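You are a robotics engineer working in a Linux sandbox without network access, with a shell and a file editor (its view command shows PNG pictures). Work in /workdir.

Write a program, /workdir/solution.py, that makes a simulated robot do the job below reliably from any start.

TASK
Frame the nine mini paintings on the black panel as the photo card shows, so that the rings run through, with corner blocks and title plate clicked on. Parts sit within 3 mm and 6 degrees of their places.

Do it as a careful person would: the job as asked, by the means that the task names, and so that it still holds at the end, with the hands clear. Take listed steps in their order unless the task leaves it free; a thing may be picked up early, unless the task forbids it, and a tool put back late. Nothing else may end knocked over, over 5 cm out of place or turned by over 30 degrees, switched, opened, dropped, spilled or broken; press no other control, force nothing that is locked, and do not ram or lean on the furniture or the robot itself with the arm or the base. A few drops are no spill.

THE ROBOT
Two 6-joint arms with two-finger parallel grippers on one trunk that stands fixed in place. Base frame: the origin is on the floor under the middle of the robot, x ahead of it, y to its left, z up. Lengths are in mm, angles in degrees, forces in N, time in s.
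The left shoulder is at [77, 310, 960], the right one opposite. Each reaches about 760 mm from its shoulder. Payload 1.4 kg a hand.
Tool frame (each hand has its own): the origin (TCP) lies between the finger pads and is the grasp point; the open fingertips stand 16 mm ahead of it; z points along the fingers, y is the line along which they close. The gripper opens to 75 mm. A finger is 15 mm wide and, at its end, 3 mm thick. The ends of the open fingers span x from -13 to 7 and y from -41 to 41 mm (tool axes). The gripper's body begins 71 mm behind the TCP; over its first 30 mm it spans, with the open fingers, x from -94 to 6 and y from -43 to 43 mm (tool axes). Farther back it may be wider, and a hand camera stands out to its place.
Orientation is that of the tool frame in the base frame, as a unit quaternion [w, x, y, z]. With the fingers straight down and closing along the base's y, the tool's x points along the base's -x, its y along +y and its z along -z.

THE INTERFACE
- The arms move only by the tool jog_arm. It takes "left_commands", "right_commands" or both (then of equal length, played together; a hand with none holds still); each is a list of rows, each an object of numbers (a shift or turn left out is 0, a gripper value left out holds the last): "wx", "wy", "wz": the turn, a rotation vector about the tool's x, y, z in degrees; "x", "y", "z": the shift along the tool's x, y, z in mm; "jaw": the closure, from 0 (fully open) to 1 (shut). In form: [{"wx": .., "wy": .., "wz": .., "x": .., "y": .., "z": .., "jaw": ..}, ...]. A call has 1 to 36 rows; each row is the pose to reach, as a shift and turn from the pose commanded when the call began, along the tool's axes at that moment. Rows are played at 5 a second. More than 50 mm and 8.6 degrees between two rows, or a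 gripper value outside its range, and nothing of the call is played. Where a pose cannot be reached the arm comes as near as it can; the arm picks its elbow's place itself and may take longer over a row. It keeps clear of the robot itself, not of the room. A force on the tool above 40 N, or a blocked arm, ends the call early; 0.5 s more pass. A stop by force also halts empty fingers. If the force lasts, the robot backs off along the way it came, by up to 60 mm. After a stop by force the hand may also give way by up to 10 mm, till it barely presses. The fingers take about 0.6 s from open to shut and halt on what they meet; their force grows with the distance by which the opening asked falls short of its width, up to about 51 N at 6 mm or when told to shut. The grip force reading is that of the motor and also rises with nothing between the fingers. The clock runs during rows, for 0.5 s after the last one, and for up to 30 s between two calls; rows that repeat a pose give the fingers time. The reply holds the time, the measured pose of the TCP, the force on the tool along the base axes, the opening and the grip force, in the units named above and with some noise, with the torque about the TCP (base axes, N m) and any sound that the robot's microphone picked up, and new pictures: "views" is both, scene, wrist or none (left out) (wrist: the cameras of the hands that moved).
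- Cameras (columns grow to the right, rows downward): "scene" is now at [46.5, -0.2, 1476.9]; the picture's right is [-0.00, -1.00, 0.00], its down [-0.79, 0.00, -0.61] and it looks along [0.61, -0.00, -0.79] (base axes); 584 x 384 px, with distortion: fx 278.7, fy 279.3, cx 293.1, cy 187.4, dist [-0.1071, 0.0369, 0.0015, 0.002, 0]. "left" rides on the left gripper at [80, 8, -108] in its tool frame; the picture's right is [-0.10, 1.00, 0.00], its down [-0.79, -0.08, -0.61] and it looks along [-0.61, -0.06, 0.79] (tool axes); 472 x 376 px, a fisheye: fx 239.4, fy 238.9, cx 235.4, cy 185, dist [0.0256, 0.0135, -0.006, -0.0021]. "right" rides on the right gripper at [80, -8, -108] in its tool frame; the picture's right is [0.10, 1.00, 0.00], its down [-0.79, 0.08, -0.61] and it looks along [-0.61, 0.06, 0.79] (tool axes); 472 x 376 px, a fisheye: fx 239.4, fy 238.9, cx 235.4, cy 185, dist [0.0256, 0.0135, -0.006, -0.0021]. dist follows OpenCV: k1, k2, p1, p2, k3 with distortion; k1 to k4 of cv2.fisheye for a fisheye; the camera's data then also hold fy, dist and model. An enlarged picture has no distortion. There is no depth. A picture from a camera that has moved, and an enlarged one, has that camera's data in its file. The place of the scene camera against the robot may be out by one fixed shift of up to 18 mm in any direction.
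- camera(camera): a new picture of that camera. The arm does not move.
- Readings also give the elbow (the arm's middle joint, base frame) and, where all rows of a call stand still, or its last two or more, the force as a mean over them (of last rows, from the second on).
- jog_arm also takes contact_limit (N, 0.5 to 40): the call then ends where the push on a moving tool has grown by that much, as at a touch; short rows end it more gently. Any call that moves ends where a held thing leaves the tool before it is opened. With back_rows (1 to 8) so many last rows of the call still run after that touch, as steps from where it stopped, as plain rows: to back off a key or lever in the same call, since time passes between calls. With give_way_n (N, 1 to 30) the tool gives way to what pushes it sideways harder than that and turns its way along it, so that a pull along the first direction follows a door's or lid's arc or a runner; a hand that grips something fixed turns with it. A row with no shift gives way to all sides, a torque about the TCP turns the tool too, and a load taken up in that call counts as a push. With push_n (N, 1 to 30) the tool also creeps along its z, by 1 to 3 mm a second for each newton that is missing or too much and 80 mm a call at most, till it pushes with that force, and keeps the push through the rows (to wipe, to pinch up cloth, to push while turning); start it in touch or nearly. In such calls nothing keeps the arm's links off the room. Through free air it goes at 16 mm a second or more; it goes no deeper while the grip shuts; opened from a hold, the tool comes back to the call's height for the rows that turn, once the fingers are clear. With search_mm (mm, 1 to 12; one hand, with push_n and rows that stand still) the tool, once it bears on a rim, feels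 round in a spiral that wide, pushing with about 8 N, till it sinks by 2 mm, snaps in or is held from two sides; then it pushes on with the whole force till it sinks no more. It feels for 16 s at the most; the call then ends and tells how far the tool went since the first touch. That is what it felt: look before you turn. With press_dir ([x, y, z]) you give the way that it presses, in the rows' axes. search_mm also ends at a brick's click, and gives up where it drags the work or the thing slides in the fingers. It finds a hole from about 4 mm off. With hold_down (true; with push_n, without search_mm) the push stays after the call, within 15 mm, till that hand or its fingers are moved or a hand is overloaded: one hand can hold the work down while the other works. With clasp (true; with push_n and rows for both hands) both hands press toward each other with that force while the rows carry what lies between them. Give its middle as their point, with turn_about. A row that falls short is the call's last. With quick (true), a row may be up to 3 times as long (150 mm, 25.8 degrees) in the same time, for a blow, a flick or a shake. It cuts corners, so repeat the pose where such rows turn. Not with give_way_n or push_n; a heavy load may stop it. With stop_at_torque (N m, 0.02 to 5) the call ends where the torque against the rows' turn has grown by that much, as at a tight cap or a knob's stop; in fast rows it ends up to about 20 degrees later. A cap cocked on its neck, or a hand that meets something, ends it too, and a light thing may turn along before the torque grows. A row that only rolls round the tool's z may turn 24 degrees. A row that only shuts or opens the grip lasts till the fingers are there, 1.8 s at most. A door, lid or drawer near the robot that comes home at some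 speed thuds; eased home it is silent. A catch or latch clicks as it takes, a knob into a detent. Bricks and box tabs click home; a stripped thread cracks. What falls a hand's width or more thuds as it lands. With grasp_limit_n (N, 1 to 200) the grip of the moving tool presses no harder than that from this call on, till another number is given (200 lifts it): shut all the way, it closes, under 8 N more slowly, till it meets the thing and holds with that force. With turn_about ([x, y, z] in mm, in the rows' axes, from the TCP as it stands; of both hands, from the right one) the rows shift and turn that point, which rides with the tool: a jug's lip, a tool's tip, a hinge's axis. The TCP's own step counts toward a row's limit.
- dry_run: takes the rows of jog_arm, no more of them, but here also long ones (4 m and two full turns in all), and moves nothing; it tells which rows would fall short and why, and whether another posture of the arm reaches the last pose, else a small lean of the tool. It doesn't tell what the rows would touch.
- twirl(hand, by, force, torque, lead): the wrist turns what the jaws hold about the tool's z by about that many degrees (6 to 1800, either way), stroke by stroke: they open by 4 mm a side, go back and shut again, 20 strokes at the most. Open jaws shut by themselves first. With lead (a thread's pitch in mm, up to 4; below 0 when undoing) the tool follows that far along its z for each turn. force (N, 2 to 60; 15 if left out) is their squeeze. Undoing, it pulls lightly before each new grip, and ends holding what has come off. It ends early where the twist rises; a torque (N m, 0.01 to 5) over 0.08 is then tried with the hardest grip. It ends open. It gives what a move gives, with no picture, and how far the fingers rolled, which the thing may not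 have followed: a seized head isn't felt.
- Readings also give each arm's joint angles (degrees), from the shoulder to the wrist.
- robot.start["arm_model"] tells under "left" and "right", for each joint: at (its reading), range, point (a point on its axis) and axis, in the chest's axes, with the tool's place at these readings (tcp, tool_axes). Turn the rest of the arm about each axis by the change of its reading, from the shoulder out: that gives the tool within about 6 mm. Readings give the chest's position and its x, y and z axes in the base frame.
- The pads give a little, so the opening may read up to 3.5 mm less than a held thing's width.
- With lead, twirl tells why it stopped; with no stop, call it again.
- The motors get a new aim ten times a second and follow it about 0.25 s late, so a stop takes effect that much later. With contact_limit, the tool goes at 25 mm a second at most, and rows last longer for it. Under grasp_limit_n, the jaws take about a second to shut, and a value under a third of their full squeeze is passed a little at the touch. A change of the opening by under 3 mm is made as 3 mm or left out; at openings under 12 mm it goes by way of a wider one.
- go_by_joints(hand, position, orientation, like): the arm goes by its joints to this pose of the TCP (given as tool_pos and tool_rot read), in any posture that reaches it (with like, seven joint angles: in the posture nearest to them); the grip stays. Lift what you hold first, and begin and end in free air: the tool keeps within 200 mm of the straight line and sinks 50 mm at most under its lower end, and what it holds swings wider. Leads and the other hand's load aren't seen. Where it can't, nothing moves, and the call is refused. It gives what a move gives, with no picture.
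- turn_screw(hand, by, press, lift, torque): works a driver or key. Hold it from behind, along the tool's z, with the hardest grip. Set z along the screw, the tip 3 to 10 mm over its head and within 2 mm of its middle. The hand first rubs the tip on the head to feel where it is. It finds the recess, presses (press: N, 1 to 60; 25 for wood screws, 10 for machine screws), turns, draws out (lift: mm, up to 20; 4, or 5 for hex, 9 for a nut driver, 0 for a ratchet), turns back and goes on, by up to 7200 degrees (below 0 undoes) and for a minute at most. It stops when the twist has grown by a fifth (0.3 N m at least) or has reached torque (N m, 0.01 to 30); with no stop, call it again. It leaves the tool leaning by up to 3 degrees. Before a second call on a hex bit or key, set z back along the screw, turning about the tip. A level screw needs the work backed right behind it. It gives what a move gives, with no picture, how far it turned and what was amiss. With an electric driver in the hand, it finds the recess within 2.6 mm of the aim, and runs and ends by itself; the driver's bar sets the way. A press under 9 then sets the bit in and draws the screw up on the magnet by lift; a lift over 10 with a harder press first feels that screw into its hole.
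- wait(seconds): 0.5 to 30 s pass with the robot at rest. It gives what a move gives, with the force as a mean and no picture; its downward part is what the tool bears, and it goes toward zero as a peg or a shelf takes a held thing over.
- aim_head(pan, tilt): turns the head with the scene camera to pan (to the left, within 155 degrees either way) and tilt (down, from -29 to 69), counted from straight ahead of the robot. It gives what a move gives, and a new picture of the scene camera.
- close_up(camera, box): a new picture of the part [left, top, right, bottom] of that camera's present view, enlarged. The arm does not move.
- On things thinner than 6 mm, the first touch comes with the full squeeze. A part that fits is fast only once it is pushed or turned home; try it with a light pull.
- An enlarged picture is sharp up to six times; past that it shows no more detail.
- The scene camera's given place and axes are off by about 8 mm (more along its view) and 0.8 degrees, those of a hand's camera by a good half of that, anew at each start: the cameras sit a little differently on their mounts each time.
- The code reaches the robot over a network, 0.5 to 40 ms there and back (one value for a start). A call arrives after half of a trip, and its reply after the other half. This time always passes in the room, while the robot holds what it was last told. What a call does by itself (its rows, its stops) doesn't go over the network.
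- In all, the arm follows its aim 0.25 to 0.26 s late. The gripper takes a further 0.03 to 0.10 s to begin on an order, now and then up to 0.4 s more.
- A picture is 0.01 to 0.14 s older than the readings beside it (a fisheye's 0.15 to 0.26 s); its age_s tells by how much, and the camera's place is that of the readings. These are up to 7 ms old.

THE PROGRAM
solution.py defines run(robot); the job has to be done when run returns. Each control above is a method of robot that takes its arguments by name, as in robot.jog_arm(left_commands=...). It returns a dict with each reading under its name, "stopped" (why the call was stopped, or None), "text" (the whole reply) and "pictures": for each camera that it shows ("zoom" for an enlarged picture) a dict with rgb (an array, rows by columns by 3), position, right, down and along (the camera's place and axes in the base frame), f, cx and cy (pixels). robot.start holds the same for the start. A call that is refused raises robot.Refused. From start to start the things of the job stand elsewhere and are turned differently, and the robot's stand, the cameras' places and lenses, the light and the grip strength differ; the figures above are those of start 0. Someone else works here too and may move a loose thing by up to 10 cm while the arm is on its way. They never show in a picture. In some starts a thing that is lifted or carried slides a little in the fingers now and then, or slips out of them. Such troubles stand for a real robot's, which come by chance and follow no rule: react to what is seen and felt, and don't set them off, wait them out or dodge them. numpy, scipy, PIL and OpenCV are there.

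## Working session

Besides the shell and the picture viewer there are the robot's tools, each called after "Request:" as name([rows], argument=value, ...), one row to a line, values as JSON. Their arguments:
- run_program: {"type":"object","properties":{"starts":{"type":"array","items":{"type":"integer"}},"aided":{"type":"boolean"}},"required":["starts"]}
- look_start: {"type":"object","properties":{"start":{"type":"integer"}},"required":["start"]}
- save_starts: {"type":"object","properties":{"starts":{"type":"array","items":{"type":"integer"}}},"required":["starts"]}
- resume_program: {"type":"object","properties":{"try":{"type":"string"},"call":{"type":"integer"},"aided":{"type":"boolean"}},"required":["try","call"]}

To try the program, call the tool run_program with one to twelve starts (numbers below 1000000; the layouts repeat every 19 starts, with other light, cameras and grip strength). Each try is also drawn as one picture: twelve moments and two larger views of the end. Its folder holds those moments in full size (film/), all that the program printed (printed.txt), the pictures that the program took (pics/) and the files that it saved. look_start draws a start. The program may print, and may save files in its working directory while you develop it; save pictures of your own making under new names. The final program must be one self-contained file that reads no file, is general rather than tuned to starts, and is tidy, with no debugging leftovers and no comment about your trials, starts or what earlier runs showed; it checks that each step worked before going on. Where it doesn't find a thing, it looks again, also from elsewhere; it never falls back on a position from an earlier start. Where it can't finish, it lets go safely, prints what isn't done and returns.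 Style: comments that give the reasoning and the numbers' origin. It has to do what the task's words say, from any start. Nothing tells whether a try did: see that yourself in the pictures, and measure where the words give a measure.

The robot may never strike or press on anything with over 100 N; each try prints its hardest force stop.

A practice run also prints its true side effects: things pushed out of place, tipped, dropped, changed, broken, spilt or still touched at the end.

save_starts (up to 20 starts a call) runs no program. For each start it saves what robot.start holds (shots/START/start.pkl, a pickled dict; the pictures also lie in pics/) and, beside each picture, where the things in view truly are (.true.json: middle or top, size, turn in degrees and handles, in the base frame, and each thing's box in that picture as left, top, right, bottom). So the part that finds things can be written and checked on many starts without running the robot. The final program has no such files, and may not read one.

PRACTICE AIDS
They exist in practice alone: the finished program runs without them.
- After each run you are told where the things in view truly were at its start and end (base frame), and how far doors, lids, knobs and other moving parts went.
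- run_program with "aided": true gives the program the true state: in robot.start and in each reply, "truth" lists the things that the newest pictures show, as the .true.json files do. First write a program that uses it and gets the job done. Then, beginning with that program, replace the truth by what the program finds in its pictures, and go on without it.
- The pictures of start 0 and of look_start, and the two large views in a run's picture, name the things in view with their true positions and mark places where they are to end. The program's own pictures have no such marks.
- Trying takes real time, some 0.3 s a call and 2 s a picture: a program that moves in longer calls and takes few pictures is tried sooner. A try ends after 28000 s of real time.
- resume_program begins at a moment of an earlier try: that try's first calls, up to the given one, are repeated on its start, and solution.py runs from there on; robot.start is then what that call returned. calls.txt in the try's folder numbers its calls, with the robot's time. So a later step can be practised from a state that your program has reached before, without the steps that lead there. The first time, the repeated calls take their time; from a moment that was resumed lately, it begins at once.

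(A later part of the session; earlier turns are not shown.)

```bash
cd /workdir && cat src/50_plan.py src/55_head.py
```

```text
# ----------------------------------------------------------------------------
# Planning: which hand takes a part how, and where it has to be set down on
# the way. Costs are in rough units of risk; a fresh grip costs REGRIP.
# ----------------------------------------------------------------------------

REGRIP = 4.0
HOVER = 40.0            # a hand has to reach this far above each grip, too
LEANS = np.arange(-40, 56, 5)
CORNER_DROP = 6.5       # a corner block is let go this high, before the fingertips meet the rails


class Grasp:
    """A tool pose in a thing's frame. A lean above zero lowers the camera."""

    def __init__(self, frame, width, lean, cost=0.0, fit_to_seat=True):
        self.frame, self.width, self.lean, self.cost, self.fit_to_seat = frame, width, lean, cost, fit_to_seat


def pinch(height, depth, floor, lean):
    """The tool with its tips `depth` past a point on the z axis, but no lower than `floor`."""
    sin, cos = abs(math.sin(math.radians(lean))), math.cos(math.radians(lean))
    half = (FINGER_FRONT - FINGER[-1][1]) / 2
    if cos > 0.3:
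        depth = min(depth, (height - floor - half * sin) / cos)
    return shift(z=height) @ turn(y=180 - lean) @ shift(half - FINGER_FRONT, 0, depth - FINGER_TIP)


def all_grasps():
    """Grips across the middle for exact work, and off the middle for things at the end of the reach."""
    grasps = {kind: [] for kind in KINDS}
    for lean in LEANS:
        for yaw, (offset, floor, cost) in itertools.product((0, 90, 180, 270), ((0, 4, 0), (0, 9, 2), (-16, 4, 2))):
            frame = turn(z=yaw) @ shift(offset) @ pinch(9.5, 7, floor, lean)
            grasps[PAINTING].append(Grasp(frame, 50, lean, cost, offset == 0))
        for yaw, offset in itertools.product((0, 180), (0, -26, 26)):
            frame = turn(z=yaw) @ shift(offset) @ pinch(6, 5, 2, lean)
            grasps[PLATE].append(Grasp(frame, 22, lean, abs(offset) / 12, offset == 0))
        # 25 mm off the middle of a rail, its near end comes into the camera's view.
        for yaw, offset in itertools.product((0, 180), (-80, -55, -25, 15, 55, 80)):
            frame = turn(z=yaw) @ shift(offset) @ pinch(19, 6, 10, lean)
            cost = abs(offset + 25) / 50 + (offset / 60) ** 2
            grasps[RAIL].append(Grasp(frame, 20, lean, cost))
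            if abs(lean) <= 30 and lean % 10 == 0:  # for a rail on its side, or upside down
                along = turn(z=yaw) @ shift(offset)
                sideways = shift(z=13) @ turn(x=-90) @ along @ pinch(6, 4, 0.5, lean)
                grasps[RAIL] += [Grasp(sideways, 26, lean, cost, False),
                                 Grasp(turn(x=180) @ along @ pinch(-4, 5, -10, lean), 20, lean, cost, False)]
    for lean, yaw in itertools.product(range(-175, 181, 5), (0, 90, 180, 270)):
        if lean % 10 == 0 or abs(lean) < 60:
            grasps[CORNER].append(Grasp(turn(z=yaw) @ pinch(30.75, 9, 0, lean), 34, lean, 0, lean >= -45))
        if 30 <= lean < 60:
            grasps[CORNER].append(Grasp(turn(z=yaw) @ shift(-10) @ pinch(30.75, 9, 0, lean), 34, lean, 1.5, False))
    return grasps


GRASPS = all_grasps()


@functools.lru_cache(maxsize=None)
def hand_points(opening):
    """The fingers' ends, whose place is well known, and the rest of the hand."""
    points = gripper_points(opening)
    return points[points[:, 2] > -30], points[points[:, 2] <= -30]


def clear_of(terrain, tools, opening, margin):
    """Whether the hand can come down to these poses. Its body needs more room than its tips."""
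    tips, body = (transform(tools, points) for points in hand_points(round(opening)))
    return (terrain.gap(tips, margin) > 0) & (terrain.gap(body, 3 + 3 * margin) > 4 * margin)


def crowding(terrain, tools, width):
    """Nothing where 8 mm are free beside each finger, too much where there are not even 3."""
    return np.where(clear_of(terrain, tools, width + 6, 1), 1.2 * ~clear_of(terrain, tools, width + 16, 3), np.inf)


def angles_to(tools, other):
    return np.degrees(np.arccos(np.clip(((tools[..., :3, :3] * other[:3, :3]).sum(axis=(-1, -2)) - 1) / 2, -1, 1)))


def strain(arm, tools):
    """The cost of these poses for an arm: near its limits it cannot correct its aim."""
    read = shift(*-arm.errors[10:13]) @ tools
    room = np.minimum(Posture(arm.base, read).room, Posture(arm.base, shift(z=HOVER) @ read).room + 2)
    lean = np.degrees(np.arccos(np.clip(-tools[..., 2, 2], -1, 1)))
    costs = np.where(room < 3, np.inf, np.maximum(14 - room, 0) ** 2 / 40 + (lean / 30) ** 2)
    for failure in arm.failures:  # what has failed is not the first choice again
        near = np.linalg.norm(tools[..., :2, 3] - failure[:2, 3], axis=-1) < 25
        costs = costs + near * (0.7 + 1.5 * (angles_to(tools, failure) < 15))
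    return costs


def grasp_costs(arms, terrain, frame, grasps):
    """The cost of each grasp on a thing at this pose, one row for each arm."""
    tools = frame @ np.array([grasp.frame for grasp in grasps])
    costs = np.array([strain(arm, tools) for arm in arms])
    widths = np.array([grasp.width for grasp in grasps])
    for width in set(widths):
        some = np.flatnonzero((widths == width) & (costs < np.inf).any(axis=0))
        costs[:, some] += crowding(terrain, tools[some], width)
    return costs


class Step:
    """One pick and put, or one nudge. The goal is given in the panel's frame if it is a seat."""

    def __init__(self, cost, part, arm=None, grasp=None, goal=None, seat=None, rest=None, push=None):
        self.cost, self.part, self.arm, self.grasp = cost, part, arm, grasp
        self.goal, self.seat, self.rest, self.push = goal, seat, rest, push


class Spots:
    """Level places with room around them, and the ways to set one part down there."""

    def __init__(self, arms, bench, part, kept_free):
        kind, self.arms, self.grasps = part.kind, arms, GRASPS[part.kind]
        self.terrain, taken = bench.terrain(part), Terrain(bench.things(part) + kept_free, bench.level)
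        places = table_grid(0, 35).reshape(-1, 3)
        places = places[bench.within(places, 45) & (places[:, 0] < 640)]
        self.held, self.rest = [], []
        for (held, rest), yaw in itertools.product(kind.drops, range(0, 360, 30)):
            room = 0 if np.allclose(held, rest) else 2.5  # for the finger under a part that is to tip over
            held, rest = (self.grounded(kind, turn(z=yaw) @ frame) for frame in (held, rest))
            points = places[:, None] + transform(held, kind.skin[::3])
            level = taken.at(points, -6).min(axis=1)
            fine = ((taken.at(points, 9).max(axis=1) < level + 0.5) & (level < bench.level + BOARD_THICKNESS + 0.5)
                    & bench.within(points, 12).all(axis=1))
            for (x, y, _), z in zip(places[fine], level[fine]):
                self.held.append(shift(x, y, z + room) @ held)
                self.rest.append(shift(x, y, z) @ rest)
        self.put, self.take = (self.rough_costs(frames) for frames in (self.held, self.rest))
        self.checked = set()

    @staticmethod
    def grounded(kind, frame):
        frame = frame @ shift(*-kind.middle)
        return shift(z=-transform(frame, kind.skin)[:, 2].min()) @ frame

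    def rough_costs(self, frames):
        """Costs by place, arm and grasp, with only the table top in the way."""
        grips = np.array([grasp.frame for grasp in self.grasps])
        bodies = np.array([transform(grasp.frame, hand_points(grasp.width + 6)[1]) for grasp in self.grasps])
        costs = np.full((len(frames), len(self.arms), len(grips)), np.inf, np.float32)
        for tilt, indices in itertools.groupby(range(len(frames)), lambda index: tuple(frames[index][2, :3].round(3))):
            some, able = np.array(list(indices)), np.flatnonzero((bodies @ tilt).min(axis=1) > -20)
            for chunk in np.array_split(some, 1 + len(some) // 400):
                tools = np.array([frames[index] for index in chunk])[:, None] @ grips[able]
                for row, arm in enumerate(self.arms):
                    costs[chunk[:, None], row, able] = strain(arm, tools)
        return costs

    def check(self, index):
        """Puts the true costs of a place in for its rough ones. Tells whether that was done before."""
        if index in self.checked:
            return True
        self.checked.add(index)
        self.put[index], self.take[index] = (grasp_costs(self.arms, self.terrain, frames[index], self.grasps)
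                                             for frames in (self.held, self.rest))
        return False

    def route(self, first, last, stops):
        """The cheapest way with this many stops: its cost, and its first arm, grasp and place.

        `first` and `last` hold the costs of taking the part and of seating it, by arm and
        grasp. Without `last` the way ends at its last stop.
        """
        own = np.array([grasp.cost for grasp in self.grasps], np.float32)
        while self.held:
            ahead, choices = last, []
            for _ in range(stops):
                takes = self.take + own + (0 if ahead is None else np.float32(ahead))
                takes = takes.reshape(len(takes), -1)
                onward = self.put + takes.min(axis=1)[:, None, None] + REGRIP
                ahead = onward.min(axis=0)
                choices.append((onward.argmin(axis=0), takes.argmin(axis=1)))
            total = first + ahead
            grip, places = total.argmin(), []
            if total.min() == np.inf:
                break
            for place_for, grip_for in reversed(choices):
                places.append(place_for.flat[grip])
                grip = grip_for[places[-1]]
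            if all([self.check(place) for place in places]):
                return (total.min(), *np.unravel_index(total.argmin(), total.shape), places[0])
        return np.inf, 0, 0, None


class Nudge:
    """A stroke of the shut fingers that moves a part along the table. With a pivot it swings the part."""

    PRESS = 10.0    # sent this much too low, the leaning hand presses with about 3 N

    def __init__(self, tools, way, press, pivot, cost):
        self.tools, self.way, self.press, self.pivot, self.cost = np.array(tools), way, press, pivot, cost
        self.lever = None if pivot is None else np.cross(self.tools[0, :3] @ (0, 0, FINGER_TIP, 1) - pivot, way)[2]
        self.longest = 120 if pivot is None else int(min(120, 0.8 * abs(self.lever)))

    def motion(self, distance):
        if self.pivot is None:
            return shift(*self.way * distance)
        return turn_about((0, 0, math.degrees(distance / self.lever)), self.pivot)


def nudges(part, bearing, terrain):
    """The strokes for fingers that lean along this bearing.

    Rolled a quarter turn, the camera is clear of the table at any lean, and the hand
    reaches 60 mm farther than it can grip. It draws a part by pressing on its far top
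    edge, which also keeps it from toppling, or a flat one by pressing on its top. A long
    part is swung by drawing or pushing one of its ends.
    """
    ahead, aside, _ = rotation((0, 0, bearing)).T
    points, middle = transform(part.pose, part.kind.skin), part.middle()
    across = (points - middle) @ aside
    lengthy = part.kind in (RAIL, PLATE) and np.ptp(across) > 0.8 * part.kind.size[0]
    for share in (0, -0.42, 0.42, -0.25, 0.25) if lengthy else [0]:
        line = share * np.ptp(across)
        under = points[np.abs(across - line) < 8]
        under = under + np.outer(line - (under - middle) @ aside, aside)
        near = under[(under @ ahead).argmin()]
        pivot = points[(across * share).argmin()] if share else None
        hooks, tops, pokes = [], [], []
        for lean, roll in itertools.product(range(20, 66, 5), (-90, 90)):
            axes = turn(z=bearing) @ turn(y=180 - lean)

            def placed(point, thickness, back):
                return shift(*point) @ axes @ shift(-thickness, 0, back - FINGER_TIP) @ turn(z=roll)

            # A finger is 2.9 mm thick at its tip and tapers by 9 degrees, so 4.2 mm at 8 mm behind it.
            if lean >= 40:
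                hooks.append(placed(under[(under @ (axes @ turn(y=-9))[:3, 0]).argmin()], 4.2, 8))
                tops.append(placed((*(near + 14 * ahead)[:2], under[:, 2].max()), 2.9, 0))
            pokes.append(placed((*(near - 10 * ahead)[:2], terrain.at(near) + 2.5), 2.9, 0))
        if abs(share) != 0.25:
            yield Nudge(hooks, -ahead, Nudge.PRESS, pivot, 0)
        if part.kind is PAINTING:
            yield Nudge(tops, -ahead, Nudge.PRESS, pivot, 2)
        if part.kind is not CORNER:
            yield Nudge(pokes, ahead, 0, pivot, 1)


class Planner:
    """The next step for the bench as it stands."""

    def __init__(self, bench, arms, kept_free=()):
        self.bench, self.arms, self.kept_free = bench, arms, list(kept_free)
        self.seatings = {}
        # Seats are judged with the frame finished, so that the order of the work blocks none.
        beside = [(part.shape, part.pose) for part in bench.lying() if not bench.on_panel(part)]
        seated = [(kind.shape, bench.panel @ seat) for kind in KINDS for seat in kind.seats]
        self.finished = Terrain(bench.fixtures() + beside + seated, bench.level)

    def takings(self, part):
        """The costs of taking a part, by arm and grasp. One that is held has only the grip that it has."""
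        grasps = GRASPS[part.kind]
        if part.grip:
            return np.array([[0 if (arm, grasp) == part.grip else np.inf for grasp in grasps] for arm in self.arms])
        return grasp_costs(self.arms, self.bench.terrain(part), part.pose, grasps) + [grasp.cost for grasp in grasps]

    def seating(self, kind, seat):
        """The ways in which a part fits this seat: (costs by arm and grasp, seat, pose)."""
        if (kind, seat) not in self.seatings:
            grasps, lift = GRASPS[kind], shift(z=CORNER_DROP if kind is CORNER else 0)
            # The lower the camera, the flatter it sees the seat.
            extra = [(grasp.lean / (20 if grasp.lean > 0 else 35)) ** 2 if grasp.fit_to_seat and grasp.lean <= 35
                     else np.inf for grasp in grasps]
            frames = [kind.seats[seat] @ turn(z=yaw) for yaw in range(0, 360, kind.same)]
            self.seatings[kind, seat] = [
                (grasp_costs(self.arms, self.finished, lift @ self.bench.panel @ frame, grasps) + extra, seat, frame)
                for frame in frames]
        return self.seatings[kind, seat]

    def endings(self, part):
        return [way for seat in self.bench.open_seats(part) for way in self.seating(part.kind, seat)]

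    def direct(self, part):
        """The best way to bring a part to a seat with one grip."""
        first, best = self.takings(part), Step(np.inf, part)
        for last, seat, frame in self.endings(part):
            total = first + last
            if total.min() < best.cost:
                arm, grasp = np.unravel_index(total.argmin(), total.shape)
                best = Step(total.min(), part, self.arms[arm], GRASPS[part.kind][grasp], frame, seat)
        return best

    def staged(self, part, aside=False):
        """The first step of the best way by places on the table: to a seat, or only aside."""
        first, best = self.takings(part), Step(np.inf, part)
        last = None if aside else np.min([costs for costs, _, _ in self.endings(part)], axis=0)
        if first.min() < np.inf and (aside or last.min() < np.inf):
            spots = Spots(self.arms, self.bench, part, self.kept_free)
            for stops in (1,) if aside else (1, 2, 3):
                if first.min() + stops * REGRIP < best.cost:
                    cost, arm, grasp, place = spots.route(first, last, stops)
                    if cost < best.cost:
                        best = Step(cost, part, self.arms[arm], GRASPS[part.kind][grasp],
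                                    spots.held[place], rest=spots.rest[place])
        return best

    def awkwardness(self, part, terrain, frame):
        """The cost of the best grip on a part at this pose. Where there is none, it grows with the reach that lacks."""
        grasps = GRASPS[part.kind]
        costs = grasp_costs(self.arms, terrain, frame, grasps) + [grasp.cost for grasp in grasps]
        tools = frame @ np.array([grasp.frame for grasp in grasps])
        room = max(Posture(arm.base, tools[tools[:, 2, 2] < -0.75]).room.max() for arm in self.arms)
        return min(costs.min(), 15 + max(3 - room, 0) / 2)

    def nudged(self, part):
        """The best way to move a part along the table to where it can be gripped, or nearer to that."""
        terrain, points = self.bench.terrain(part), transform(part.pose, part.kind.skin)
        best, now = Step(np.inf, part), self.awkwardness(part, terrain, part.pose)
        ground = terrain.at(points).max() + 1
        for nudge in (nudge for bearing in range(-120, 121, 15) for nudge in nudges(part, bearing, terrain)):
            costs = np.array([strain(arm, nudge.tools) for arm in self.arms])
            for distance in range(0, nudge.longest + 1, 10):
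                tools, motion = shift(*nudge.way * distance) @ nudge.tools, nudge.motion(distance)
                able = clear_of(terrain, tools, 0, 1) & np.isfinite([strain(arm, tools) for arm in self.arms])
                costs, moved = np.where(able, costs, np.inf), transform(motion, points)
                if (costs.min() >= best.cost or terrain.at(moved, min(distance // 10, 3)).max() > ground
                        or transform(inverse(self.bench.edge), moved)[:, 0].min() < 20):
                    break
                then = self.awkwardness(part, terrain, motion @ part.pose)
                cost = costs.min() + nudge.cost + then + distance / 60
                if then < now - 1 and cost < best.cost:
                    arm, index = np.unravel_index(costs.argmin(), costs.shape)
                    best = Step(cost, part, self.arms[arm], Grasp(inverse(part.pose) @ nudge.tools[index], 0, 0),
                                rest=motion @ part.pose, push=(nudge.way * distance, nudge.press))
        return best

    def next_step(self, parts, aside=False):
        """The cheapest step for one of these parts, or None. The easy ones go first and make room."""
        for step in sorted(map(self.direct, parts), key=lambda step: step.cost):
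            if step.cost > REGRIP + 1:
                step = min(step, self.staged(step.part, aside), key=lambda step: step.cost)
            if step.cost < np.inf:
                return step
        step = min((self.nudged(part) for part in parts if not part.grip), key=lambda step: step.cost, default=None)
        return step if step and step.cost < np.inf else None
# ----------------------------------------------------------------------------
# The head. All places are kept in the frame of its camera, levelled on the panel.
# ----------------------------------------------------------------------------

class Head:
    TILT = 54           # the table's whole depth is then in view, and so is the card
    TABLE_LEVEL = 750   # a first guess at the panel's face, good to 45 mm

    def __init__(self, robot):
        self.robot, self.pan, self.correction = robot, None, np.eye(4)

    def aim(self, pan):
        if pan != self.pan:
            self.pan, self.picture = pan, self.robot.aim_head(pan=pan, tilt=self.TILT)['pictures']['scene']

    def view(self, picture):
        return View(picture, given_pose(picture) @ self.correction)

    def enlarged(self, points, border=0):
        view = self.view(self.picture)
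        box = box_around(view.project(points), border, view, least=40)
        return self.robot.close_up(camera='scene', box=box)['pictures']['zoom']

    def survey(self, level, pan=0):
        """The table in six enlarged tiles, which show three times as much detail as the plain picture."""
        self.aim(pan)
        camera = self.view(self.picture).camera
        tiles = [self.enlarged(transform(camera, 500 * (rectangle(0.72, 0.46, 1, (x, y)))))
                 for y in (-0.1, 0.32) for x in (-0.66, 0, 0.66)]
        return Survey(self.view(stitched(tiles)), level)

    def read_card(self):
        """The card, found in the plain picture and read from an enlarged one; or None."""
        picture = self.robot.camera(camera='scene')['pictures']['scene']
        lens = np.array([[picture['f'], 0, picture['cx']], [0, picture['f'], picture['cy']], [0, 0, 1]])
        straight = cv2.undistort(picture['rgb'], lens, np.array(picture['dist']))
        rough = Card.find(self.view(dict(picture, rgb=straight, model=None)))
        return rough and (Card.find(self.view(self.enlarged(transform(rough.frame, Card.DRAWING), 10))) or rough)

    def first_look(self):
        """The bench with its parts. If the panel or the card is not seen ahead, the head turns."""
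        for pan in (0, 20, -20):
            survey = self.survey(self.TABLE_LEVEL, pan)
            fit = find_panel(survey, PANEL, self.TABLE_LEVEL, 45)
            if fit.support < 0.5:
                continue
            camera = survey.view.camera
            righting = turn_about(turn_onto(fit.pose[:3, 2], Z_AXIS), camera[:3, 3])
            self.correction = self.correction @ inverse(camera) @ righting @ camera
            survey.view.camera = righting @ camera
            card = self.read_card()
            if card:
                bench = Bench(survey, righting @ fit.pose, card)
                bench.find_parts(survey)
                return bench
        return None
```

```bash
cd /workdir && cat src/60_hands.py
```

```text
# ----------------------------------------------------------------------------
# The work of one hand. It looks before and after each step.
# ----------------------------------------------------------------------------

CRUISE = 64.0   # over the table: 17 mm above the tallest thing, and no hard fall for a part that slips
# The shut fingers with their tips at the origin, in all the ways in which they can press on it.
PRESSES = np.array([turn(z=yaw) @ turn(y=180 - lean) @ turn(x=tilt) @ shift(1, 0, -FINGER_TIP)
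                    for yaw in range(0, 360, 15) for lean in range(-25, 26, 5) for tilt in (-12, 0, 12)])


class Trouble(Exception):
    """A step has not worked. The table is looked over and the work is planned anew."""


def upright(position, yaw=0.0):
    """The tool with its fingers down and its camera facing along `yaw`."""
    return shift(*position) @ turn(z=yaw) @ turn(y=180)


class Hand:
    # How far a thing may be from where it was last seen: three shifts, three turns.
    PANEL_DOUBT = np.array([0.7, 0.7, 0.05, 0.02, 0.02, 0.2])
    PART_DOUBT = np.array([3.0, 3.0, 0.5, 0.3, 0.3, 3.0])
    LEANING_DOUBT = np.array([3.0, 3.0, 2.5, 4.0, 4.0, 3.0])

    def __init__(self, robot, name):
        self.arm, self.side = Arm(robot, name), 1 if name == 'left' else -1
        self.bench, self.parked, self.ready = None, False, False

    # Getting about.

    def travel(self, tool, opening=None):
        arm, self.parked = self.arm, False
        points = arm.points(max(arm.opening, opening or 0))
        arm.settle()
        rows = arm.route(tool, points, self.bench.level + CRUISE if self.bench else 0)
        if self.bench:
            card, frame = self.bench.stand
            for retreat in (60, 120, 200):
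                swept = transform(inverse(frame) @ shift(*arm.errors[10:13]) @ np.array(rows), points)
                gaps = card.distance(swept.reshape(-1, 3), 60.0).reshape(len(rows), -1).min(axis=1)
                if gaps.min() > min(25, gaps[0] - 3, gaps[-1] - 3):
                    break
                rows = arm.route(tool, points, self.bench.level + CRUISE, retreat)
        self.check(arm.jog(rows, opening))

    def move(self, tool, **options):
        self.check(self.arm.move(tool, **options))

    def check(self, went_through):
        if not went_through:
            raise Trouble(self.arm.reply['stopped'])

    def park(self):
        """Beside the trunk, where the hand hides nothing from the head and is out of the other's way."""
        if not self.parked:
            self.travel(upright(self.arm.base + (70, 260 * self.side, 0), 75 * self.side))
            self.parked = True

    def above(self, tool, gap, opening=None):
        """The pose raised till the hand and its load are `gap` above all that is near them."""
        points = np.vstack([self.arm.points(opening), self.arm.points(0)])
        lack = gap - self.bench.terrain().gap(transform(tool, points), round(gap * 0.8))
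        return shift(z=max(lack, 0)) @ tool

    def lower(self, tool, limit=8):
        """Goes down gently. Tells by how much it falls short. Friction can feign a touch, so it tries again."""
        for _ in range(3):
            before = self.arm.tool()
            arrived = self.arm.move(tool, step=5, contact_limit=limit)
            short = self.arm.tool()[2, 3] - tool[2, 3]
            if arrived or short < 2 or apart(before, self.arm.tool())[0] < 1:
                break
        return short

    # Looking.

    def locate(self, view, shape, guesses, others):
        """Where a thing is, of which `guesses` hold likely poses and their doubts; None if it is not there.

        What differs from the expected is shared out between the thing's pose and the
        arm's errors, so that the hand is then right against the thing.
        """
        tool = self.arm.tool()
        tcp, lever, best = tool[:3, 3], np.eye(6), (0.0,)
        for wide in (False, True):
            for frame, doubt in guesses:
                lever[:3, 3:] = np.radians(np.cross(np.eye(3), tcp - frame[:3, 3])).T
                own = lever @ np.diag(doubt ** 2) @ lever.T
                spread = np.sqrt(self.arm.spread() ** 2 + np.diag(own))
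                starts = [frame]
                if wide:
                    distance = length(frame[:3, 3] - view.camera[:3, 3])
                    angle = min(math.degrees(3 * spread[:3].max() / distance) + spread[3:5].max(), 12)
                    starts = slide_guesses(shape, frame, view, others, angle, rolls=np.array([-1.3, 0, 1.3]) * spread[5],
                                           scales=1 + np.array([-1.5, 0, 1.5]) * spread[2] / distance)
                for start in starts:
                    fit = refine(shape, start, [view], 3 * spread, others, pivot=tcp, prior=frame)
                    seen = frame @ inverse(fit.pose) @ tool
                    # A fit is the less likely the farther it strays, and the freer it was to do so.
                    score = fit.support - 0.004 * ((twist_between(tool, seen) / spread) ** 2).sum() - 0.01 * doubt[3]
                    best = max(best, (score, frame, seen, fit.covariance, own), key=lambda item: item[0])
            if best[0] > 0.68:
                break
        if best[0] < 0.42:
            return None
        _, frame, seen, covariance, own = best
        twist = -own @ self.arm.learn(seen, covariance + own)
        return shift(*twist[:3]) @ turn_about(twist[3:], tcp) @ frame

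    def picture_of(self, points, border=12):
        return self.arm.close_up(transform(inverse(self.arm.tool()), points), border)

    def find_part(self, part):
        """Finds a loose part. Tells whether it is the way round that the plan took it to be."""
        bench = self.bench
        view = self.arm.view(self.picture_of(transform(part.pose, part.shape.corners), 30))
        ground, guesses = bench.terrain(part), []
        for frame in [ground.rest(part.kind, part.pose, margin) for margin in (0, -3, 3)]:
            if all(max(apart(frame, other)) > 0.5 for other, _ in guesses):
                flat = min(abs(frame[2, 2] - lying[2, 2]) for lying in part.kind.lyings) < 1e-4
                guesses.append((frame, self.PART_DOUBT if flat else self.LEANING_DOUBT))
        if np.ptp(ground.at(transform(part.pose, part.kind.skin), 3)) > 0.5:
            guesses.append((part.pose, self.LEANING_DOUBT))
        found = self.locate(view, part.shape, guesses, bench.things(part))
        if found is None:
            raise Trouble(f'the {part} is not where it was')
        part.pose = found
        return bench.identify(view, part)

    def find_panel(self, picture, *left_out):
        bench = self.bench
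        others = [(part.shape, part.pose) for part in bench.loose() + list(left_out)] + bench.fixtures()[1:]
        found = self.locate(self.arm.view(picture, load=True), bench.assembly(*left_out),
                            [(bench.panel, self.PANEL_DOUBT)], others)
        if found is None:
            raise Trouble('the panel is not where it was')
        bench.move_panel(found)

    def find_load(self, picture, known=True):
        """How the part sits in the fingers. They hold its sides; along them it may have slid or swung.

        Once that is known, only a clearly better fit changes it: the edges of the
        things behind the part would otherwise draw it away bit by bit.
        """
        arm, part = self.arm, self.arm.load
        view, pivot = View(picture, arm.mount, arm.screens()), np.array([0, 0, FINGER_TIP - 6])
        others = [(shape, inverse(arm.tool()) @ frame) for shape, frame in self.bench.things()]

        def fitted(start, spread, reaches):
            return refine(part.shape, start, [view], spread, others, reaches, pivot, arm.hold)

        fit = fitted(arm.hold, [1.5, 0.4, 1.5, 0.3, 1.5, 0.3], (6, 3, 3))
        if known:
            kept = fitted(arm.hold, [0.003] * 6, (3,))
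            fit = fit if fit.support > kept.support + 0.08 else kept
        if fit.support < 0.7:
            starts = [start for swing in (-10, -5, 0, 5, 10) for start in slide_guesses(
                part.shape, turn_about((0, swing, 0), pivot) @ arm.hold, view, others, 4, 1, scales=(0.96, 1, 1.04))]
            other = max((fitted(start, [8, 0.4, 8, 0.3, 10, 0.3], (10, 5, 3, 3)) for start in starts),
                        key=lambda fit: fit.support)
            fit = other if other.support > fit.support + 0.12 else fit
        if fit.support < 0.3:
            raise Trouble(f'the {part} is not seen in the fingers')
        arm.hold = fit.pose

    def get_bearings(self):
        """Finds the camera's place on the hand, and the arm's errors from two views of the panel."""
        arm, middle = self.arm, self.bench.panel[:3, 3]
        fits = []
        for yaw in (20, 45, 0):  # facing outward, the black fingers are seen against something light
            self.travel(upright((370, arm.base[1] + 30 * self.side, self.bench.level + 160), yaw * self.side), FULL_OPENING)
            fits.append(arm.find_fingers())
            if fits[-1].support > 0.8:
                break
        arm.mount = inverse(max(fits, key=lambda fit: fit.support).pose) @ arm.mount
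        for bearing, height in ((55, 135), (5, 100)):
            yaw = heading(middle - arm.base) - self.side * (bearing - 35)
            place = middle + rotation((0, 0, yaw)) @ (-150, 0, height)
            place -= unit((place - arm.base) * (1, 1, 0)) * max(0, length((place - arm.base)[:2]) - 440)
            self.travel(upright(place, heading(middle - place)))
            self.find_panel(self.picture_of(transform(self.bench.panel, PANEL.solids[0].corners), 25))
        self.ready = True

    # Taking and letting go.

    def approach(self, place, opening, look):
        """Brings the fingers down to the pose that place() gives, unless a look on the way says no."""
        self.travel(self.above(place(), 18, opening), opening)
        if not look():
            return False
        for _ in range(4):
            self.move(self.above(place(), 5, opening))
            if not look():
                return False
            miss = twist_between(self.arm.tool(), place())
            if length(miss[:2]) < 2 and length(miss[3:]) < 2:
                break
        if self.lower(place()) > 3.5:
            self.arm.move(shift(z=25) @ self.arm.tool())
            raise Trouble('the fingers came down on something')
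        return True

    def shut(self, width, squeeze):
        """The pads give, so the opening may read up to 3.5 mm under the width."""
        self.arm.grip(0, 3, grasp_limit_n=squeeze)
        if not -4 < self.arm.opening - width < 2.5:
            self.release()
            raise Trouble('the fingers did not close on the part')

    def look_for_holes(self, rail, tool):
        """A rail on its side shows which side its holes are on only to a camera that faces it."""
        tools = np.array([shift(z=45) @ turn_about((0, 0, yaw), tool[:3, 3]) @ tool for yaw in (-90, -70, -50, 50, 70, 90)])
        self.travel(self.above(tools[(strain(self.arm, tools) + (0, 1, 3, 3, 1, 0)).argmin()], 30, 60), 60)
        return self.find_part(rail)

    def pick(self, part, grasp):
        """Takes a part up. Tells whether it did: one that is not the way round it seemed needs a new plan."""
        arm, ground = self.arm, self.bench.terrain(part)
        spare = next((spare for spare in (24, 18, 13, 9) if clear_of(ground, part.pose @ grasp.frame, grasp.width + spare, 3)), 7)
        opening = min(grasp.width + spare, FULL_OPENING)

        def place():
            tool = part.pose @ grasp.frame
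            return shift(z=np.clip(1 - ground.gap(transform(tool, hand_points(round(opening))[0])), 0, 3)) @ tool

        if part.kind is RAIL and abs(part.pose[2, 2]) < 0.7 and not self.look_for_holes(part, place()):
            return False
        if not self.approach(place, opening, lambda: self.find_part(part)):
            return False
        self.shut(grasp.width, part.kind.squeeze)
        # The closing fingers square the part to themselves and centre it.
        hold = inverse(arm.tool()) @ part.pose
        hold = turn_about(turn_onto(hold[:3, :3] @ grasp.frame[:3, 1], Y_AXIS), Z_AXIS * FINGER_TIP) @ hold
        arm.load, arm.hold = part, shift(y=-transform(hold, grasp.frame[:3, 3])[1]) @ hold
        part.grip, part.clicked, part.looks = (arm, grasp), False, 0
        self.move(self.above(arm.tool(), 18), step=12)
        self.find_load(arm.close_up(transform(arm.hold, part.shape.corners), 20), known=False)
        return True

    def check_load(self):
        """Strikes a part that has slipped out of the fingers off the list, to be looked for anew."""
        part = self.arm.load
        if part and self.arm.grip(None) is not None and self.arm.opening < part.grip[1].width - 6:
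            self.bench.parts.remove(part)
            self.arm.load = None

    def release(self, away=Z_AXIS):
        """Opens by 3.5 mm a side, which is clear of the neighbours, and draws the fingers off."""
        arm = self.arm
        if arm.load:
            arm.load.pose, arm.load.grip, arm.load = arm.tool() @ arm.hold, None, None
        arm.grip(min(arm.opening + 7, FULL_OPENING), 3)
        arm.move(shift(*22 * away) @ arm.tool(), step=8)

    def set_down(self, goal, rest):
        arm, part = self.arm, self.arm.load
        self.travel(self.above(goal @ inverse(arm.hold), 12))
        self.find_load(arm.close_up(transform(arm.hold, part.shape.corners), 20))
        if self.lower(shift(z=-3) @ goal @ inverse(arm.hold)) > 9:
            raise Trouble(f'something lies where the {part} was to go')
        self.release(-arm.tool()[:3, 2] if apart(goal, rest)[1] > 1 else Z_AXIS)
        part.pose = rest

    # Seating.

    def picture_of_seat(self, kind, seat, frame):
        """A picture of a part at `frame`, with 35 mm of the panel round its seat."""
        around = rectangle(kind.size[0] + 70, kind.size[1] + 70, 0)
        return self.picture_of(np.vstack([transform(seat, around), transform(frame, kind.shape.corners)]))

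    def look_at_seat(self, goal):
        """Where the held part's holes are against its seat, from one picture of both."""
        arm, kind = self.arm, self.arm.load.kind
        picture = self.picture_of_seat(kind, self.bench.panel @ goal, arm.tool() @ arm.hold)
        self.find_load(picture)
        self.find_panel(picture)
        return transform(inverse(self.bench.panel @ goal) @ arm.tool() @ arm.hold, ENTRIES[kind])

    def seat(self, seat, goal):
        arm, part, kind = self.arm, self.arm.load, self.arm.load.kind
        # A corner block has only half a millimetre between the rails' ends: it comes in from outside.
        outward = np.sign(goal[:3, 3]) * (kind is CORNER)
        snaps = arm.snaps

        def aim(height, aside=0.5):
            return self.bench.panel @ shift(*(aside * outward + height * Z_AXIS)) @ goal @ inverse(arm.hold)

        def is_on():
            return self.look_at_seat(goal)[:, 2].max() < kind.entry - 2.5

        self.travel(self.above(aim(0, 4), 18))
        self.look_at_seat(goal)
        for _ in range(3):
            if kind is CORNER:
                self.move(aim(kind.entry + 4, 4), step=12)
                self.look_at_seat(goal)
            for _ in range(4):
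                self.move(aim(kind.entry + 3), step=12)
                miss = self.look_at_seat(goal) - transform(inverse(self.bench.panel @ goal) @ aim(0) @ arm.hold, ENTRIES[kind])
                if np.linalg.norm(miss[:, :2], axis=1).max() < 1.2 and np.ptp(miss[:, 2]) < 1.5:
                    break
            self.lower(aim(CORNER_DROP if kind is CORNER else -1))
            if is_on():
                break
            arm.push_down(6, 2, search_mm=4)
            if is_on():
                break
            self.move(shift(z=8) @ arm.tool())
        else:
            raise Trouble(f'the {part} does not go onto its seat')
        self.release()
        part.seat, part.pose, part.clicked = seat, self.bench.panel @ goal, arm.snaps > snaps
        self.confirm(part)

    def confirm(self, part):
        """Makes sure of a seated part under the hand. One that does not sit right counts as loose again."""
        part.looks += 1
        if self.sits(part) and part.kind.clicks and not part.clicked:
            self.press(part)
        part.home = part.seat is not None

    def sits(self, part):
        """Whether a part is down on its seat, and the right way round."""
        bench, kind = self.bench, part.kind
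        picture = self.picture_of_seat(kind, part.pose, part.pose)
        self.find_panel(picture, part)
        seat, view = part.pose, self.arm.view(picture)
        fits = [refine(kind.shape, shift(z=height) @ seat, [view], [1, 1, 5, 2, 2, 2], bench.things(part), (5, 3, 3), prior=seat)
                for height in (0, kind.entry / 2, kind.entry)]
        fit = max(fits, key=lambda fit: fit.support + 0.05 * (fit is fits[0]))
        if fit.support < 0.35:
            bench.parts.remove(part)
            raise Trouble(f'the {part} is not on its seat')
        holes = transform(inverse(seat) @ fit.pose, ENTRIES[kind]) - ENTRIES[kind]
        if holes[:, 2].max() > kind.entry - 2.5 or np.abs(holes[:, :2]).max() > 3:
            part.seat, part.pose = None, fit.pose
        elif not bench.identify(view, part):
            part.seat = None
        return part.seat is not None

    def press(self, part):
        """Presses a part home with the shut fingertips till it clicks.

        The wrist gives way by some 5 degrees for each N m, so the tips are set as
        nearly under it as the arm's reach allows.
        """
        arm, snaps = self.arm, self.arm.snaps

        def tools(height):
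            return shift(*transform(part.pose, 2 * part.kind.middle) + height * Z_AXIS) @ PRESSES

        posture, tips = Posture(arm.base, tools(0)), tools(0)[:, :3] @ (0, 0, FINGER_TIP, 1)
        levers = (np.linalg.norm((tips - posture.wrist)[:, :2], axis=1)
                  + np.abs(np.linalg.norm((tips - arm.base)[:, :2], axis=1) - SHOULDER_OFFSET - posture.radius))
        costs = strain(arm, tools(0)) + levers / 30 + angles_to(tools(0), arm.tool()) / 120
        best = (costs + 100 * ~clear_of(self.bench.terrain(), tools(5), 0, 3)).argmin()
        self.travel(tools(16)[best], 0)
        self.find_panel(self.picture_of_seat(part.kind, part.pose, part.pose))
        for force in (26, 30):  # push fits are said to take up to about 25 N
            self.move(tools(7)[best])
            arm.push_down(force, 8)
            part.clicked = arm.snaps > snaps
            arm.move(shift(z=16) @ arm.tool())
            if part.clicked:
                return
        arm.move(tools(30)[best], opening=50)
        self.sits(part)

    # Moving things along the table.

    def nudge(self, part, grasp, rest, stroke, press):
        arm = self.arm
        if self.approach(lambda: part.pose @ grasp.frame, 0, lambda: self.find_part(part)):
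            start = shift(z=-press) @ arm.command
            went = arm.jog(arm.line(arm.command, start, 5) + arm.line(start, shift(*stroke) @ start, 6))
            arm.jog(arm.line(arm.command, shift(z=30) @ arm.reading, 8))
            part.pose = rest
            self.check(went)

    def slide_panel(self, station, frame, grasp):
        """Draws the panel along by a pad or a painting at `frame`."""
        arm, bench = self.arm, self.bench

        def look():
            self.find_panel(self.picture_of(transform(bench.panel @ frame, rectangle(150, 150, 0))))
            return True

        self.approach(lambda: bench.panel @ frame @ grasp.frame, grasp.width + 12, look)
        self.shut(grasp.width, 40)
        hold = inverse(arm.tool()) @ bench.panel
        end = arm.as_read(station @ inverse(hold))
        try:
            # The panel takes about 9 N, under which the soft wrist trails by 45 mm and 10
            # degrees. So the command is moved on by what is missing, and up or down so as not to press.
            for target in arm.line(arm.reading, end, 15) + [end] * 4:
                missing = twist_between(arm.reading, target)
                missing[2] = np.clip(arm.force[2] / 4, -3, 3)
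                if length(missing[:2]) > 3:
                    self.check(arm.jog(arm.line(arm.command, nudged(arm.command, missing), 6)))
                if apart(arm.command, arm.reading)[0] > 90:
                    raise Trouble('the panel does not slide')
        finally:
            arm.jog(arm.line(arm.command, arm.reading, 10))
            moved = arm.tool() @ hold
            bench.move_panel(shift(*moved[:2, 3], bench.panel[2, 3]) @ turn(z=heading(moved[:3, 0])))
            self.release()
```

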